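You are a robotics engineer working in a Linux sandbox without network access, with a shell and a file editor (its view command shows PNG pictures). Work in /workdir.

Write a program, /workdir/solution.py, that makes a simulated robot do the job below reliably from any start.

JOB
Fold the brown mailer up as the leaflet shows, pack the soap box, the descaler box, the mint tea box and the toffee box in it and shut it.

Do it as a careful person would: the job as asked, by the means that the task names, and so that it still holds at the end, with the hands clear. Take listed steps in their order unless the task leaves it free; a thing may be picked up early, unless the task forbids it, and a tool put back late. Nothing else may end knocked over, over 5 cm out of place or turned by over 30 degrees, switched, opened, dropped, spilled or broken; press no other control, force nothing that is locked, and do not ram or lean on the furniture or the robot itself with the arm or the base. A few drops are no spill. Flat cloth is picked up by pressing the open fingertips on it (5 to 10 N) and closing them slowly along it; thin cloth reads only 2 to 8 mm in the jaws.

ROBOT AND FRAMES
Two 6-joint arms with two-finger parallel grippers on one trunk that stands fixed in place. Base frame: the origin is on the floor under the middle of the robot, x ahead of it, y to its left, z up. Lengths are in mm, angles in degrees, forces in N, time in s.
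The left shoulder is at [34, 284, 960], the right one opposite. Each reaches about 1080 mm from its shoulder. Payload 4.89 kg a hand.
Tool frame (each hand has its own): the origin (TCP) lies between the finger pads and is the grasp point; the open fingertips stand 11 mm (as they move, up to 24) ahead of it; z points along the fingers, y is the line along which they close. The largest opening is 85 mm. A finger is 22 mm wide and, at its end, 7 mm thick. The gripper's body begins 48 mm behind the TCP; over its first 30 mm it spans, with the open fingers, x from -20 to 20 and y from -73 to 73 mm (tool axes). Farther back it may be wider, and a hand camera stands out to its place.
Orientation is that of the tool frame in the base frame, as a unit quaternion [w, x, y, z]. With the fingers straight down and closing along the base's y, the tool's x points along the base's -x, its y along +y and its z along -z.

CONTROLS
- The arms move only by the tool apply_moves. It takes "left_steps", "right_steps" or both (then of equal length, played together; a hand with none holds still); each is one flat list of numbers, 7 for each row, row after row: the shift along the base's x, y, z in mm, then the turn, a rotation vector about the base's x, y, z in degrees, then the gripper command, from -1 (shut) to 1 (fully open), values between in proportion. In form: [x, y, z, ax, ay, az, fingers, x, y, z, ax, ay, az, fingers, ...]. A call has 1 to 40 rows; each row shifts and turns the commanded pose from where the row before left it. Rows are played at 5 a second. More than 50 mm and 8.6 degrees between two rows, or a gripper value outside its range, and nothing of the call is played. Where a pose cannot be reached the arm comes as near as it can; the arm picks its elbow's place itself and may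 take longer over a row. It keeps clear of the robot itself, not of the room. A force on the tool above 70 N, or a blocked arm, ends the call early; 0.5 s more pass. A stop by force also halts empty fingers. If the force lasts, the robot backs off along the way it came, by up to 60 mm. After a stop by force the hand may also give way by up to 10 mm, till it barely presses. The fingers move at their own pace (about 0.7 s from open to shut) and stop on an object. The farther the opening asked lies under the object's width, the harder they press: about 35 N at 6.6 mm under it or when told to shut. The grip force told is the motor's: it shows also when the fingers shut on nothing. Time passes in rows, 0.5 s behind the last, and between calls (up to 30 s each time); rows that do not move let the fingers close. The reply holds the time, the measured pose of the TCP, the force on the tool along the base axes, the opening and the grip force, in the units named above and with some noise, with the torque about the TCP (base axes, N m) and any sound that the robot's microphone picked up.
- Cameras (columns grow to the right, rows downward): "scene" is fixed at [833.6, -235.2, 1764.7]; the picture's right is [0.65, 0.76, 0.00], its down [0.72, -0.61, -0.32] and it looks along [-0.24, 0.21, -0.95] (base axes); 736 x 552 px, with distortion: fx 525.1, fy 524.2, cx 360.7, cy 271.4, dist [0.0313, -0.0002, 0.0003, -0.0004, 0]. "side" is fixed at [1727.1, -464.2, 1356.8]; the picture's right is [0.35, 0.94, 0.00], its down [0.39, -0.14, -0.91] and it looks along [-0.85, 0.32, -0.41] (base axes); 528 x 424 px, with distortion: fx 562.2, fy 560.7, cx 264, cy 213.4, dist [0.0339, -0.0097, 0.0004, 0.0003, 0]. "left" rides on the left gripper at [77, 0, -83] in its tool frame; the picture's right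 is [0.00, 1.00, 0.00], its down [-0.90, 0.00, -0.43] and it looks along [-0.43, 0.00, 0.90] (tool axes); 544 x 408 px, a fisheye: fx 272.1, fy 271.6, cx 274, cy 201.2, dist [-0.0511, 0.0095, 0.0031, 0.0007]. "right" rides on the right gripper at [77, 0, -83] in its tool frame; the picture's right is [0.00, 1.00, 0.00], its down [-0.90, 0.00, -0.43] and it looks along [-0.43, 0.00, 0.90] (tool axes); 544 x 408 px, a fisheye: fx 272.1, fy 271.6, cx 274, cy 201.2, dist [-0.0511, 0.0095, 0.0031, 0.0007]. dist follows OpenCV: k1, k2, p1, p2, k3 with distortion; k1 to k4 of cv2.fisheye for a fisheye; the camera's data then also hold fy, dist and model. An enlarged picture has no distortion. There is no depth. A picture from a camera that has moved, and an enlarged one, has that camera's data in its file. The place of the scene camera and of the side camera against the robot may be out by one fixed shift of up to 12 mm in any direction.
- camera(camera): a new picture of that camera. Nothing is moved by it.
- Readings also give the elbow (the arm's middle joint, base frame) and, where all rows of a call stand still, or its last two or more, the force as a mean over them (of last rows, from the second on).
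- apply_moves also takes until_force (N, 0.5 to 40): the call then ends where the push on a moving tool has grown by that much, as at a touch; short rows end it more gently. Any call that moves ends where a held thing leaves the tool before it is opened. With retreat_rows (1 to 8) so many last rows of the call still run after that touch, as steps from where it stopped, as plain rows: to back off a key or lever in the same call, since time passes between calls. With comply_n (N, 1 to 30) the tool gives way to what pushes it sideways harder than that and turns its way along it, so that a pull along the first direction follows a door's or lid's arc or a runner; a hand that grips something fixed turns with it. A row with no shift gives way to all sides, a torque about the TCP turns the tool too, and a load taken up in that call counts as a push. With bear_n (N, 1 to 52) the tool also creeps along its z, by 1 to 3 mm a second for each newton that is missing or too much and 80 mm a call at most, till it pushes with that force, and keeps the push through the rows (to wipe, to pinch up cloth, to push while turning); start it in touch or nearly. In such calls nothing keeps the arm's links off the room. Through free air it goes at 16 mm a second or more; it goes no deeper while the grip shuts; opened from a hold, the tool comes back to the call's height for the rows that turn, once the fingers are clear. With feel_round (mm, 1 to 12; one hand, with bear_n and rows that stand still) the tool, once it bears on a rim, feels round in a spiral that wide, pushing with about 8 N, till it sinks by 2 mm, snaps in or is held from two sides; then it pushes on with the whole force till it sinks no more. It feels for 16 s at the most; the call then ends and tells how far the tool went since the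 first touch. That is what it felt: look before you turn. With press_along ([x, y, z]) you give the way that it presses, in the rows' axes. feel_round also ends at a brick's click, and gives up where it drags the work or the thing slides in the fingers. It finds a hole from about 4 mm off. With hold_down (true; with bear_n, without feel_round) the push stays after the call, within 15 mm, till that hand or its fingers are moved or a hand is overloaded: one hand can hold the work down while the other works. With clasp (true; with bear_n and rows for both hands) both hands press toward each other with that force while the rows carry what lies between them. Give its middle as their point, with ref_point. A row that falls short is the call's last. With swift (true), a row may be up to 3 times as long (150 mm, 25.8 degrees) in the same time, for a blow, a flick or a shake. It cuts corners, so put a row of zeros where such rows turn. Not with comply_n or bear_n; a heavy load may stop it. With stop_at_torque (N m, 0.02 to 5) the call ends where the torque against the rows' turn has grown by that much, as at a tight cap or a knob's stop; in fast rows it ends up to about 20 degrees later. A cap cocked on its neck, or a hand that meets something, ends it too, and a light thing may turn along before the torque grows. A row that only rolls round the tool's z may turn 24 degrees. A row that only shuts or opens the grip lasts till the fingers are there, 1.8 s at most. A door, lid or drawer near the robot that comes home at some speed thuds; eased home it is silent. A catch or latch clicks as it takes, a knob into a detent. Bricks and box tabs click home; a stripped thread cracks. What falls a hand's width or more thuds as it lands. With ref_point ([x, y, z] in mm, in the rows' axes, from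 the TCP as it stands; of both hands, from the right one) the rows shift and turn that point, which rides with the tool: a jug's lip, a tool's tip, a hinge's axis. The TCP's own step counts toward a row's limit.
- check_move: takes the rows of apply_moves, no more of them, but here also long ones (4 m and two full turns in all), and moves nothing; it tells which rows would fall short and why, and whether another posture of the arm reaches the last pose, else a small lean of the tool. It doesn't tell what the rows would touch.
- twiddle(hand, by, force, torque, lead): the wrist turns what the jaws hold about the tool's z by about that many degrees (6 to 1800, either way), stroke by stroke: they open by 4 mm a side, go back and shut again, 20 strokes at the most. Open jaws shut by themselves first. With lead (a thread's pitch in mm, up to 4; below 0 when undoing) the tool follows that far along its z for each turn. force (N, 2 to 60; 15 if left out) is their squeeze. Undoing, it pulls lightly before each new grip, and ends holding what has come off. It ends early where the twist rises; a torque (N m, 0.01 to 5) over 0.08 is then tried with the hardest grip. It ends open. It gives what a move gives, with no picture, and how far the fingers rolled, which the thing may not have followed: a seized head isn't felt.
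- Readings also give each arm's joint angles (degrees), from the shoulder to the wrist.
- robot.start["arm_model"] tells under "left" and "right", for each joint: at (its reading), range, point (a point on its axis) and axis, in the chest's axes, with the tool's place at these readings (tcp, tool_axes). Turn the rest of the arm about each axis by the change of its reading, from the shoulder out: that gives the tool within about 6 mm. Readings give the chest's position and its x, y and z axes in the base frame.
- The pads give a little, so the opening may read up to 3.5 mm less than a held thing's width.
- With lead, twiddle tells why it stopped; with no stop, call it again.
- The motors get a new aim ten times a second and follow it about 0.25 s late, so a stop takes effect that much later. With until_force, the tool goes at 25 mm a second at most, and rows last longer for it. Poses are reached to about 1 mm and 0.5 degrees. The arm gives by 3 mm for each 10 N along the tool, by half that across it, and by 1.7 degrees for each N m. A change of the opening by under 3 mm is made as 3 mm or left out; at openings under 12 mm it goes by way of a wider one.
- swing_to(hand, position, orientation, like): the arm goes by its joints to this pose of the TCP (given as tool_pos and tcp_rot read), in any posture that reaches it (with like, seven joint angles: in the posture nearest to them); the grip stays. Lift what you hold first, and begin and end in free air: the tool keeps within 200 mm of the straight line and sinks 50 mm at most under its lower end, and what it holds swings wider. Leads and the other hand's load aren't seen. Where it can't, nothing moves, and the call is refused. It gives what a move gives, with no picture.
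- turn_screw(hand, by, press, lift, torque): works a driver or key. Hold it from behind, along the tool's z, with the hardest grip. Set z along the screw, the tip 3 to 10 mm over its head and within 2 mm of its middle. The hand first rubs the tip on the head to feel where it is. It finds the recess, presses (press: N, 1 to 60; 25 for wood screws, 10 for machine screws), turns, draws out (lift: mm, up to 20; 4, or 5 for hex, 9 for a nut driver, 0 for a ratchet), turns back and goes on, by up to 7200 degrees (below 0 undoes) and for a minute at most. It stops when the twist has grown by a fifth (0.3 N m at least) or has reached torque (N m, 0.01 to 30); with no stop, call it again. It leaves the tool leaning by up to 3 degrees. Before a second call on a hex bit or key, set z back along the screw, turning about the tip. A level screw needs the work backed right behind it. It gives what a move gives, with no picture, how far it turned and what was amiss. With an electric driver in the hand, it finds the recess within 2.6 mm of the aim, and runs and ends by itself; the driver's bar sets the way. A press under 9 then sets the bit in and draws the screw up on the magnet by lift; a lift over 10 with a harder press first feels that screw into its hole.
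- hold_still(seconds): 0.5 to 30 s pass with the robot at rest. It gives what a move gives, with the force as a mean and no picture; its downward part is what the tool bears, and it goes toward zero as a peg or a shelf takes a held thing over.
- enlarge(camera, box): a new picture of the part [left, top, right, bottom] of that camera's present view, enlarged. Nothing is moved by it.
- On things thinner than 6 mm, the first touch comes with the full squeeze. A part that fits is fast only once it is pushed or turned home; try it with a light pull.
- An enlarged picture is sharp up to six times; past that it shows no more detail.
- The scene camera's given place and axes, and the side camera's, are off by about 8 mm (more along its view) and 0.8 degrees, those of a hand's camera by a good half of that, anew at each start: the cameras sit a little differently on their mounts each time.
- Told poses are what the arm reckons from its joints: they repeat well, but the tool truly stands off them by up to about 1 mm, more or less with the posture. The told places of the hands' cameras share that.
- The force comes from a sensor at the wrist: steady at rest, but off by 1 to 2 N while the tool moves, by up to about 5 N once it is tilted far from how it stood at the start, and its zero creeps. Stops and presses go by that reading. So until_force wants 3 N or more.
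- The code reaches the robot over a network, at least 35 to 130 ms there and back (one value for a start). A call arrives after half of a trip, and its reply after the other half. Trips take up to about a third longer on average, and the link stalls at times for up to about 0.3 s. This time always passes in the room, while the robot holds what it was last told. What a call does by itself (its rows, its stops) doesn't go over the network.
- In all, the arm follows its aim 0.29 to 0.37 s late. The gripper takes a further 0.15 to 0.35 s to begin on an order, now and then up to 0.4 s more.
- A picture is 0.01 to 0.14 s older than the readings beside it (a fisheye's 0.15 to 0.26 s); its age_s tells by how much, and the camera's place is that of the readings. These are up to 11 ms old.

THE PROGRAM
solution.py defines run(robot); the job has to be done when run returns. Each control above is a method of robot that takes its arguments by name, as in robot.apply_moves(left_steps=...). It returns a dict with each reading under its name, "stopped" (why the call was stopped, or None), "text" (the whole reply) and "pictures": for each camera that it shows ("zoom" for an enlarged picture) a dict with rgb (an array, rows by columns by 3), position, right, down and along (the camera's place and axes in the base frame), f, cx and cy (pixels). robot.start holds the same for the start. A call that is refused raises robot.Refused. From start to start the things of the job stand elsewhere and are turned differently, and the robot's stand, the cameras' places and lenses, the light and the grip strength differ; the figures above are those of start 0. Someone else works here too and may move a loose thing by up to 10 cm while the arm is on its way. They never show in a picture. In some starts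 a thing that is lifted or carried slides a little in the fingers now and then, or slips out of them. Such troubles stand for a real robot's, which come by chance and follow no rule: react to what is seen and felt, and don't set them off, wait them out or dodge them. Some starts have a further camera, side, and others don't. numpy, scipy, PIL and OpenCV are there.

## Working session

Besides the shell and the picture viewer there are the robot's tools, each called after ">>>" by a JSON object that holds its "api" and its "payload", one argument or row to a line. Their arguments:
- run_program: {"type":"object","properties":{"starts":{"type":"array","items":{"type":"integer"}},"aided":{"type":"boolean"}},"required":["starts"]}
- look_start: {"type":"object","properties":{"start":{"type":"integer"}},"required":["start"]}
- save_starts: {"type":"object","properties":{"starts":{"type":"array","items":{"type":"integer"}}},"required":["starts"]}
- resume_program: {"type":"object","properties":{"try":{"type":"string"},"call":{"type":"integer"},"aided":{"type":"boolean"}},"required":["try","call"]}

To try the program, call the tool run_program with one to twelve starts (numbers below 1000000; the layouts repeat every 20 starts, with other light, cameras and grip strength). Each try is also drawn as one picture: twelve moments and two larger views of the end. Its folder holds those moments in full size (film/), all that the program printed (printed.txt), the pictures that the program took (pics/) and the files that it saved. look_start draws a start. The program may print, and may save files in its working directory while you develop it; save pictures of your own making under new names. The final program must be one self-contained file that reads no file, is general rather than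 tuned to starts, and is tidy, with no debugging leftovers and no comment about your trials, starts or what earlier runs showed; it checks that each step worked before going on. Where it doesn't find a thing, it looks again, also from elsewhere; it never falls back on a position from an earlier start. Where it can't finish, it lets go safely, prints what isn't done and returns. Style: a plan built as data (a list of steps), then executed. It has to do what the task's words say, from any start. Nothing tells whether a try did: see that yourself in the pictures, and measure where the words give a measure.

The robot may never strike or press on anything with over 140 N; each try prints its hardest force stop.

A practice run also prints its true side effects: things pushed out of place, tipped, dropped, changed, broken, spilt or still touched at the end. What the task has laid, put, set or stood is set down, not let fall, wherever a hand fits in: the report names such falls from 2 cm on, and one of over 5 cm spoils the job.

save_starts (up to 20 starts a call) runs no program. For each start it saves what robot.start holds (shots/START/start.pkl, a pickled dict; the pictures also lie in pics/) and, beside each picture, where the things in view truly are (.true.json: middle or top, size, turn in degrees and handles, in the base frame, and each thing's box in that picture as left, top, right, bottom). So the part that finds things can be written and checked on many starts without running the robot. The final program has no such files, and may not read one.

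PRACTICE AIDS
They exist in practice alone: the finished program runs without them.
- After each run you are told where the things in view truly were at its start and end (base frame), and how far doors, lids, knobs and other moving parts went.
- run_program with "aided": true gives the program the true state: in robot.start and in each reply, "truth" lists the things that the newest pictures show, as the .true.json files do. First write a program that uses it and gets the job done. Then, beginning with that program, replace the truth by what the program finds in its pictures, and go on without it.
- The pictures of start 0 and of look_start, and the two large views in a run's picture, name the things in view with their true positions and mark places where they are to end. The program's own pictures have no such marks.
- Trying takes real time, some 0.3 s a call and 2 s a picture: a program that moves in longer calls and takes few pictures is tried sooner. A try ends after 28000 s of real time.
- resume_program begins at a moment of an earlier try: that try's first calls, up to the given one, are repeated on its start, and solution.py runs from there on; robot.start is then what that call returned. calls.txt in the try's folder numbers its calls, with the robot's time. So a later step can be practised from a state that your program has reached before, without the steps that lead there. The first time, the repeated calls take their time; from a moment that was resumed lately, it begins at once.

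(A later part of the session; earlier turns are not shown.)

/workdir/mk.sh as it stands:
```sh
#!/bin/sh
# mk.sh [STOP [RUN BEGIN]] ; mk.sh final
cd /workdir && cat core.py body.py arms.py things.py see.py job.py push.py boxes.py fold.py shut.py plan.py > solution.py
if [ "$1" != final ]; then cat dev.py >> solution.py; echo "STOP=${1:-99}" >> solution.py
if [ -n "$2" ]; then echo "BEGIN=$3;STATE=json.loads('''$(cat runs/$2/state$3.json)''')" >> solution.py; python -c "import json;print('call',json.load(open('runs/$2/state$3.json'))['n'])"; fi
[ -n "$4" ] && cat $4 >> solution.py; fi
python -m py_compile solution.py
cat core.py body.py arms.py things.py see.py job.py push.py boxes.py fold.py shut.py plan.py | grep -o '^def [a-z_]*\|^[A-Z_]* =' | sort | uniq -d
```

```bash
cd /workdir; sed -n '/^15 roll/,$p' runs/065_start125/log.txt | cut -c4-150 | head -42; echo; sed -n '/^15 roll/,$p' runs/065_start144/log.txt | cut -c4-150 | grep T# | sed -n 6,17p
```

```text
roll the right inner wall over and lock it  #295 t540
T#299 tip(60.8 -59.1 34.5) F(1 0 0) w24.0 g0 oF(-0 0 0) row=45 rwt=1 riw=1? rbe=84 rfe=88 bw=88? fw=90 M(-0.3 -1.0 2.1 -0.1 0.0)
T#300 tip(210.2 -30.3 129.7) F(-0 1 0) w0.0 g28 oF(0 0 0) row=45? rwt=1 riw=1 rbe=84? rfe=88? bw=88 fw=90 M(-0.3 -1.0 2.1 -0.1 0.0)
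#304 mailer slr 123/149 (593 -210 -92) err(-0.3 -1.7 -0.1) lid=-4/1
#304 mailer slr 125/150 (593 -210 -92) err(-0.1 -1.7 -0.1) lid=-4/1
#309 mailer slr 185/205 (598 -136 -90) err(2.5 -2.6 -0.3)
T#310 tip(125.6 144.2 134.7) F(1 0 0) w0.0 g29 oF(0 0 0) row=45? rwt=1? riw=1? rbe=84? rfe=88? bw=88 fw=90 M(-2.6 -0.5 2.1 0.3 0.0)
T#311 tip(125.8 101.0 135.2) F(1 -1 0) w0.0 g28 oF(-0 0 0) row=45? rwt=1? riw=1 rbe=84? rfe=88? bw=90 fw=90 M(-2.6 -0.5 2.1 0.3 0.0)
T#312 tip(185.1 -0.9 134.9) F(1 1 1) w0.0 g28 oF(-0 1 0) row=45? rwt=1 riw=1 rbe=84? rfe=88? bw=90 fw=90 M(-2.6 -0.5 2.1 0.3 0.0)
T#313 tip(222.1 -2.4 45.7) F(-1 0 -0) w0.0 g28 oF(-0 -1 2) row=45 rwt=1 riw=1 rbe=84? rfe=88 bw=90? fw=90 M(-2.6 -0.5 2.1 0.3 0.0)
T#314 tip(111.1 -2.7 103.3) F(1 0 -0) w0.0 g28 oF(-0 -1 0) row=86 rwt=4 riw=3 rbe=84? rfe=88? bw=90? fw=90 M(-2.6 -0.5 2.1 0.3 0.0)
T#315 tip(98.7 -2.5 77.0) F(1 -0 6) w28.0 g0 oF(-2 -0 0) row=90 rwt=42 riw=11 rbe=84? rfe=90 bw=90? fw=90 M(-3.6 0.5 2.1 0.3 0.0)
T#316 tip(99.9 -2.2 62.2) F(-2 -0 5) w28.5 g1 oF(-1 0 0) row=87 rwt=96 riw=8 rbe=89 rfe=89 bw=90? fw=90 M(-2.6 0.5 2.1 0.3 0.0)
#317 STOP stopped in row 17 (right hand): the held thing left the tool; the commanded pose is now the measured one
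T#317 tip(88.0 -2.2 55.1) F(0 -0 5) w23.5 g1 oF(-0 -0 1) row=89 rwt=98 riw=35 rbe=90 rfe=90 bw=90? fw=90 M(-2.6 0.5 1.1 0.3 0.0)
T#318 tip(88.3 -2.2 51.3) F(-7 -0 13) w24.8 g5 oF(2 1 0) row=89 rwt=99 riw=52 rbe=90 rfe=90 bw=90? fw=90 M(-2.6 0.5 2.1 0.3 0.0)
T#319 tip(86.2 -1.1 20.1) F(-9 2 13) w48.5 g18 oF(6 1 0) row=89 rwt=98 riw=63 rbe=90 rfe=90 bw=90? fw=90 M(-1.6 -0.5 2.1 0.3 0.0)
T#320 tip(86.5 -1.7 20.3) F(-14 1 13) w48.8 g18 oF(9 1 0) row=89 rwt=98 riw=63 rbe=90 rfe=90 bw=90? fw=90 M(-0.6 -0.5 2.1 0.3 0.0)
T#321 tip(88.3 -3.9 22.4) F(-23 -1 7) w45.5 g21 oF(20 3 -0) row=89 rwt=98 riw=63 rbe=90 rfe=90 bw=90? fw=90 M(4.5 -1.5 2.1 -0.7 0.0)
Trying to roll the right inner wall over and lock it: the side wall is not in the jaws
roll the right inner wall over and lock it  #327 t606
#332 mailer slr 179/181 (598 -134 -90) err(2.5 -1.2 -0.1) rwt=52/58 riw=66/35
#337 mailer slr 239/257 (595 -135 -90) err(0.3 -2.1 -0.1) rwt=52/58 riw=66/35
#343 mailer slr 177/190 (598 -135 -90) err(1.5 -1.9 0.1) rwt=52/57 riw=66/35
T#344 tip(125.8 144.4 134.3) F(1 1 0) w0.0 g29 oF(-1 1 -0) row=50? rwt=57? riw=35? rbe=89? rfe=88? bw=90 fw=90 M(-1.9 0.2 2.1 -0.1 0.0)
T#345 tip(126.1 100.6 135.0) F(0 0 1) w0.0 g29 oF(-0 0 1) row=50? rwt=57? riw=35 rbe=89? rfe=88? bw=90 fw=90 M(-1.9 -0.8 2.1 -0.1 0.0)
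T#346 tip(184.6 0.6 134.9) F(1 1 1) w0.0 g28 oF(-1 0 1) row=50? rwt=57 riw=35 rbe=89? rfe=88? bw=90 fw=90 M(-1.9 -0.8 2.1 -0.1 0.0)
T#347 tip(129.1 -2.5 50.4) F(1 1 2) w80.5 g0 oF(-0 -0 0) row=50 rwt=60 riw=36 rbe=87 rfe=88 bw=90? fw=90 M(-1.9 -0.8 2.1 -0.1 0.0)
T#348 tip(97.3 -4.1 68.1) F(1 1 2) w23.5 g0 oF(-1 1 0) row=83 rwt=70 riw=39 rbe=89 rfe=89 bw=90? fw=90 M(-1.9 0.2 2.1 -0.1 0.0)
T#349 tip(99.2 -3.7 60.6) F(-3 -0 5) w28.8 g2 oF(2 2 0) row=80 rwt=74 riw=42 rbe=89 rfe=89 bw=90? fw=90 M(-1.9 0.2 2.1 -0.1 0.0)
#350 STOP stopped in row 10 (right hand): the held thing left the tool; the commanded pose is now the measured one
T#350 tip(90.2 -3.3 51.8) F(-1 0 2) w22.5 g1 oF(0 1 1) row=87 rwt=84 riw=53 rbe=89 rfe=89 bw=90? fw=90 M(-1.9 0.2 1.1 -0.1 0.0)
T#351 tip(91.5 -3.2 50.4) F(-3 0 3) w22.5 g2 oF(2 1 1) row=87 rwt=83 riw=58 rbe=89 rfe=89 bw=90? fw=90 M(-1.9 0.2 2.1 -0.1 0.0)
T#352 tip(91.5 -3.4 47.3) F(-2 0 3) w22.5 g1 oF(1 1 1) row=88 rwt=89 riw=59 rbe=89 rfe=89 bw=90? fw=90 M(-1.9 0.2 1.1 -0.1 0.0)
T#353 tip(89.8 -3.4 15.2) F(-2 -0 2) w34.5 g1 oF(1 2 1) row=89 rwt=98 riw=63 rbe=90 rfe=90 bw=90? fw=90 M(-1.9 0.2 2.1 -0.1 0.0)
T#354 tip(89.5 -3.9 16.4) F(-7 -1 1) w29.5 g3 oF(6 1 1) row=89 rwt=97 riw=65 rbe=90 rfe=90 bw=90? fw=90 M(0.1 -0.8 2.1 -0.1 0.0)
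T#355 tip(95.0 -3.4 20.0) F(-4 0 -2) w9.2 g9 oF(3 1 2) row=90 rwt=70 riw=110 rbe=90 rfe=90 bw=90? fw=90 M(-0.9 0.2 3.1 -0.1 1.0)
#356 <heard: click, click>
T#356 tip(94.1 -2.8 12.7) F(-4 -2 14) w9.2 g10 oF(4 1 1) row=90 rwt=80 riw=100 rbe=90 rfe=90 bw=90? fw=90 M(-0.9 0.2 2.1 -0.1 0.0)
T#357 tip(94.6 -2.1 13.5) F(0 1 -0) w20.0 g0 oF(0 -0 1) row=90 rwt=81 riw=99 rbe=90 rfe=90 bw=90? fw=90 M(-1.9 0.2 2.1 -0.1 0.0)
T#358 tip(95.9 -2.4 78.4) F(-0 1 -0) w0.0 g28 oF(-0 -0 1) row=90 rwt=81 riw=99 rbe=90? rfe=90 bw=90? fw=90 M(-1.9 -0.8 2.1 -0.1 0.0)
T#359 tip(95.9 -2.4 65.6) F(0 1 0) w0.0 g28 oF(-0 -0 1) row=90 rwt=81 riw=99 rbe=90 rfe=90 bw=90? fw=90 M(-1.9 0.2 2.1 -0.1 0.0)

T#329 tip(221.6 -3.0 45.1) F(0 0 -0) w0.0 g24 oF(-1 -1 1) row=46 rwt=1 riw=1 rbe=84? rfe=87 bw=90? fw=90 M(-3.3 0.3 1.9 0.4 0.0)
T#330 tip(111.5 -3.2 103.9) F(1 0 -0) w0.0 g25 oF(-1 -1 0) row=86 rwt=4 riw=3 rbe=84? rfe=87? bw=90? fw=90 M(-3.3 0.3 1.9 0.4 0.0)
T#331 tip(98.0 -1.9 76.0) F(1 0 6) w28.1 g0 oF(-2 -1 0) row=90 rwt=44 riw=12 rbe=84? rfe=90 bw=90? fw=90 M(-3.3 0.3 0.9 0.4 0.0)
T#332 tip(99.4 -2.2 62.4) F(0 2 8) w28.3 g1 oF(-1 -1 0) row=86 rwt=96 riw=8 rbe=89 rfe=89 bw=90? fw=90 M(-3.3 0.3 1.9 0.4 0.0)
T#333 tip(89.3 -2.1 50.3) F(-1 -0 2) w22.4 g1 oF(0 0 0) row=88 rwt=98 riw=41 rbe=89 rfe=89 bw=90? fw=90 M(-2.3 0.3 1.9 0.4 0.0)
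T#334 tip(90.9 -2.1 48.2) F(-3 1 5) w22.4 g1 oF(1 -0 0) row=89 rwt=98 riw=48 rbe=90 rfe=90 bw=90? fw=90 M(-2.3 0.3 1.9 0.4 0.0)
T#335 tip(89.0 -3.0 15.3) F(-3 1 3) w34.3 g2 oF(1 0 0) row=89 rwt=98 riw=62 rbe=90 rfe=90 bw=90? fw=90 M(-2.3 0.3 1.9 0.4 0.0)
T#336 tip(88.6 -4.0 16.0) F(-7 -0 1) w29.9 g4 oF(6 0 0) row=89 rwt=98 riw=63 rbe=90 rfe=90 bw=90? fw=90 M(-0.3 -0.7 1.9 -0.6 0.0)
T#337 tip(94.4 -3.7 19.5) F(-4 0 -2) w9.6 g8 oF(4 -1 1) row=90 rwt=70 riw=110 rbe=90 rfe=90 bw=90? fw=90 M(-0.3 -0.7 2.9 -0.6 1.0)
T#338 tip(93.8 -2.8 10.6) F(-4 -1 12) w9.6 g9 oF(4 -0 1) row=90 rwt=80 riw=100 rbe=90 rfe=90 bw=90? fw=90 M(-1.3 -0.7 0.9 -0.6 0.0)
T#339 tip(93.3 -3.0 10.3) F(-0 0 -0) w20.0 g0 oF(-0 -1 0) row=90 rwt=80 riw=99 rbe=90 rfe=90 bw=90? fw=90 M(-2.3 0.3 1.9 0.4 0.0)
T#340 tip(94.8 -3.2 81.2) F(-0 -0 -1) w0.0 g27 oF(-0 -1 0) row=90 rwt=80 riw=99 rbe=90? rfe=90 bw=90? fw=90 M(-2.3 0.3 1.9 0.4 0.0)
```

```bash
cd /workdir; for d in runs/065_*; do echo == $d; grep 'T#' $d/log.txt | grep -A3 'tip(-\?\(99\|100\|98\)\.[0-9] [-0-9.]* 6[0-4]\.[0-9]) F.* w2[78]' | grep -v '^--' | sed 's/[lr][bf]e=[0-9]*?\? //g; s/[bf]w=[0-9]*?\? //g; s/oF([^)]*)//' | cut -c4-120 | awk 'NR%4!=0'; done
```

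```text
== runs/065_start125
T#284 tip(-100.2 -2.5 62.9) F(1 -0 7) w28.5 g1  low=87 lwt=90 liw=11 M(-1.3 -1.0 1.1 -0.1 0.0)
T#285 tip(-90.0 -2.2 53.1) F(0 -1 10) w23.2 g2  low=90 lwt=97 liw=36 M(-1.3 -1.0 1.1 -0.1 0.0)
T#286 tip(-89.0 -2.8 16.3) F(2 -1 1) w35.2 g1  low=90 lwt=99 liw=57 M(-1.3 -1.0 1.1 0.9 0.0)
T#316 tip(99.9 -2.2 62.2) F(-2 -0 5) w28.5 g1  row=87 rwt=96 riw=8 M(-2.6 0.5 2.1 0.3 0.0)
T#317 tip(88.0 -2.2 55.1) F(0 -0 5) w23.5 g1  row=89 rwt=98 riw=35 M(-2.6 0.5 1.1 0.3 0.0)
T#318 tip(88.3 -2.2 51.3) F(-7 -0 13) w24.8 g5  row=89 rwt=99 riw=52 M(-2.6 0.5 2.1 0.3 0.0)
T#349 tip(99.2 -3.7 60.6) F(-3 -0 5) w28.8 g2  row=80 rwt=74 riw=42 M(-1.9 0.2 2.1 -0.1 0.0)
T#350 tip(90.2 -3.3 51.8) F(-1 0 2) w22.5 g1  row=87 rwt=84 riw=53 M(-1.9 0.2 1.1 -0.1 0.0)
T#351 tip(91.5 -3.2 50.4) F(-3 0 3) w22.5 g2  row=87 rwt=83 riw=58 M(-1.9 0.2 2.1 -0.1 0.0)
== runs/065_start144
T#300 tip(-100.3 -1.8 63.3) F(1 -1 9) w28.3 g1  low=87 lwt=87 liw=14 M(1.1 0.2 1.9 -0.9 0.0)
T#301 tip(-89.9 -1.7 53.5) F(3 0 12) w24.7 g4  low=88 lwt=92 liw=48 M(1.1 0.2 1.9 -0.9 0.0)
T#302 tip(-89.1 -2.7 15.0) F(1 -0 2) w34.8 g0  low=89 lwt=96 liw=62 M(0.1 -0.8 1.9 0.1 0.0)
T#332 tip(99.4 -2.2 62.4) F(0 2 8) w28.3 g1  row=86 rwt=96 riw=8 M(-3.3 0.3 1.9 0.4 0.0)
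T#333 tip(89.3 -2.1 50.3) F(-1 -0 2) w22.4 g1  row=88 rwt=98 riw=41 M(-2.3 0.3 1.9 0.4 0.0)
T#334 tip(90.9 -2.1 48.2) F(-3 1 5) w22.4 g1  row=89 rwt=98 riw=48 M(-2.3 0.3 1.9 0.4 0.0)
== runs/065_start146
T#314 tip(-98.4 -2.6 61.4) F(1 -1 6) w28.1 g1  low=88 lwt=86 liw=22 M(0.7 1.3 2.0 -0.3 0.0)
T#315 tip(-88.9 -2.6 52.9) F(-0 -1 12) w25.2 g4  low=90 lwt=98 liw=37 M(0.7 1.3 2.0 -0.3 0.0)
T#316 tip(-88.3 -2.7 15.0) F(2 -1 2) w34.4 g1  low=89 lwt=98 liw=59 M(-0.3 1.2 2.0 -0.3 0.0)
T#346 tip(99.9 -2.5 61.2) F(-0 0 6) w28.8 g1  row=88 rwt=98 riw=8 M(-1.2 1.3 2.0 0.2 0.0)
T#347 tip(89.4 -2.2 52.6) F(-4 -0 11) w25.2 g3  row=89 rwt=99 riw=43 M(-1.2 1.3 2.0 0.2 0.0)
T#348 tip(88.6 -2.7 16.1) F(-0 -0 1) w34.0 g1  row=89 rwt=98 riw=60 M(-0.2 0.3 2.0 0.2 0.0)
== runs/065_start155
T#242 tip(-99.4 -2.6 63.6) F(2 1 8) w28.3 g2  low=87 lwt=86 liw=16 M(0.7 0.1 2.2 -0.3 0.0)
T#243 tip(-89.8 -2.3 52.9) F(-0 0 11) w25.5 g4  low=88 lwt=93 liw=48 M(0.7 0.1 2.2 -0.3 0.0)
T#244 tip(-88.7 -2.2 15.8) F(1 0 2) w34.5 g0  low=89 lwt=98 liw=60 M(-0.3 0.1 2.2 0.7 0.0)
T#277 tip(100.4 -3.0 62.0) F(0 -1 8) w28.8 g0  row=87 rwt=96 riw=9 M(-1.7 -0.0 2.2 -0.2 0.0)
T#278 tip(88.5 -2.6 53.7) F(1 -1 5) w24.8 g2  row=89 rwt=98 riw=38 M(-1.7 -0.0 2.2 -0.2 0.0)
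T#279 tip(88.8 -2.3 50.2) F(-6 -0 12) w26.0 g5  row=89 rwt=99 riw=51 M(-1.7 -0.0 2.2 -0.2 0.0)
== runs/065_start164
T#306 tip(-99.2 -1.5 63.1) F(0 -1 7) w27.6 g1  low=88 lwt=90 liw=12 M(1.5 3.0 1.6 -1.9 0.0)
T#307 tip(-89.3 -1.6 53.9) F(-0 -1 12) w24.0 g4  low=89 lwt=98 liw=40 M(1.5 3.0 1.6 -1.9 0.0)
T#308 tip(-88.1 -2.5 15.8) F(2 -1 2) w34.3 g0  low=89 lwt=98 liw=60 M(0.5 3.0 1.6 -0.9 0.0)
T#338 tip(99.7 -3.0 61.7) F(0 1 6) w28.3 g0  row=86 rwt=95 riw=9 M(-0.2 -0.4 2.6 0.1 0.0)
T#339 tip(90.5 -2.5 56.0) F(-1 0 4) w22.3 g1  row=88 rwt=98 riw=27 M(-0.2 -0.4 2.6 0.1 0.0)
T#340 tip(90.4 -2.4 46.9) F(-2 2 4) w21.6 g1  row=89 rwt=98 riw=43 M(-0.2 -0.4 2.6 0.1 0.0)
== runs/065_start166
T#332 tip(-99.9 -2.6 62.7) F(1 -0 8) w28.4 g0  low=87 lwt=88 liw=13 M(-1.1 -0.1 2.0 0.1 0.0)
T#333 tip(-91.1 -2.1 49.7) F(0 1 5) w21.5 g2  low=89 lwt=94 liw=42 M(-1.1 -0.1 2.0 0.1 0.0)
T#334 tip(-89.2 -3.1 15.3) F(1 0 1) w34.8 g1  low=89 lwt=98 liw=59 M(-1.1 -0.1 2.0 0.1 0.0)
T#364 tip(100.1 -2.8 61.9) F(-1 -2 8) w28.4 g1  row=86 rwt=96 riw=9 M(-1.6 0.8 1.0 0.2 0.0)
T#365 tip(89.5 -2.2 53.7) F(-1 -0 3) w21.5 g1  row=88 rwt=98 riw=32 M(-1.6 0.8 2.0 0.2 0.0)
T#366 tip(89.9 -2.6 48.5) F(-2 -0 6) w21.5 g1  row=89 rwt=98 riw=42 M(-1.6 0.8 2.0 0.2 0.0)
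```

```bash
cd /workdir; for s in 14 15; do for d in runs/058_* runs/065_*; do sed -n "/^$s roll/,/click/p" $d/log.txt | sed '/!!/,$d' | grep mailer | tail -1 | cut -c8-70; done; echo; done
```

```text
 mailer slr 199/227 (597 -131 -90) err(0.8 -1.1 -0.2)
 mailer slr 221/224 (596 -88 -90) err(-0.2 -2.9 -0.1)
 mailer slr 187/199 (598 -136 -90) err(2.8 -1.5 -0.4)
 mailer slr 216/217 (597 -83 -90) err(0.5 -0.4 0.1)
 mailer slr 220/225 (594 -84 -90) err(-1.3 0.5 -0.2)
 mailer slr 196/214 (596 -135 -90) err(0.9 0.1 -0.1)
 mailer slr 216/234 (597 -135 -90) err(0.5 -1.4 -0.2)
 mailer slr 209/216 (598 -135 -90) err(0.9 0.1 -0.6)
 mailer slr 216/220 (595 -136 -90) err(-0.5 -0.6 0.1)
 mailer slr 192/199 (595 -136 -90) err(-0.6 1.4 0.1)
 mailer slr 193/198 (596 -83 -90) err(-0.1 -1.0 -0.6)
 mailer slr 222/225 (596 -82 -90) err(0.3 -0.4 0.2)
 mailer slr 185/205 (598 -136 -90) err(2.5 -2.6 -0.3)
 mailer slr 214/225 (597 -83 -90) err(0.9 -2.3 -0.4)
 mailer slr 208/208 (597 -83 -90) err(0.8 -0.2 -0.2)
 mailer slr 195/198 (596 -131 -90) err(0.1 -1.7 0.2)
 mailer slr 224/231 (595 -83 -90) err(-0.3 0.8 -0.1)
 mailer slr 224/231 (596 -84 -90) err(1.4 -0.6 -0.2)
```

```bash
cd /workdir
./mk.sh final; awk 'length>125' solution.py; cp solution.py final_b.py; diff final_a.py final_b.py | wc -l
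```

```text
42
```

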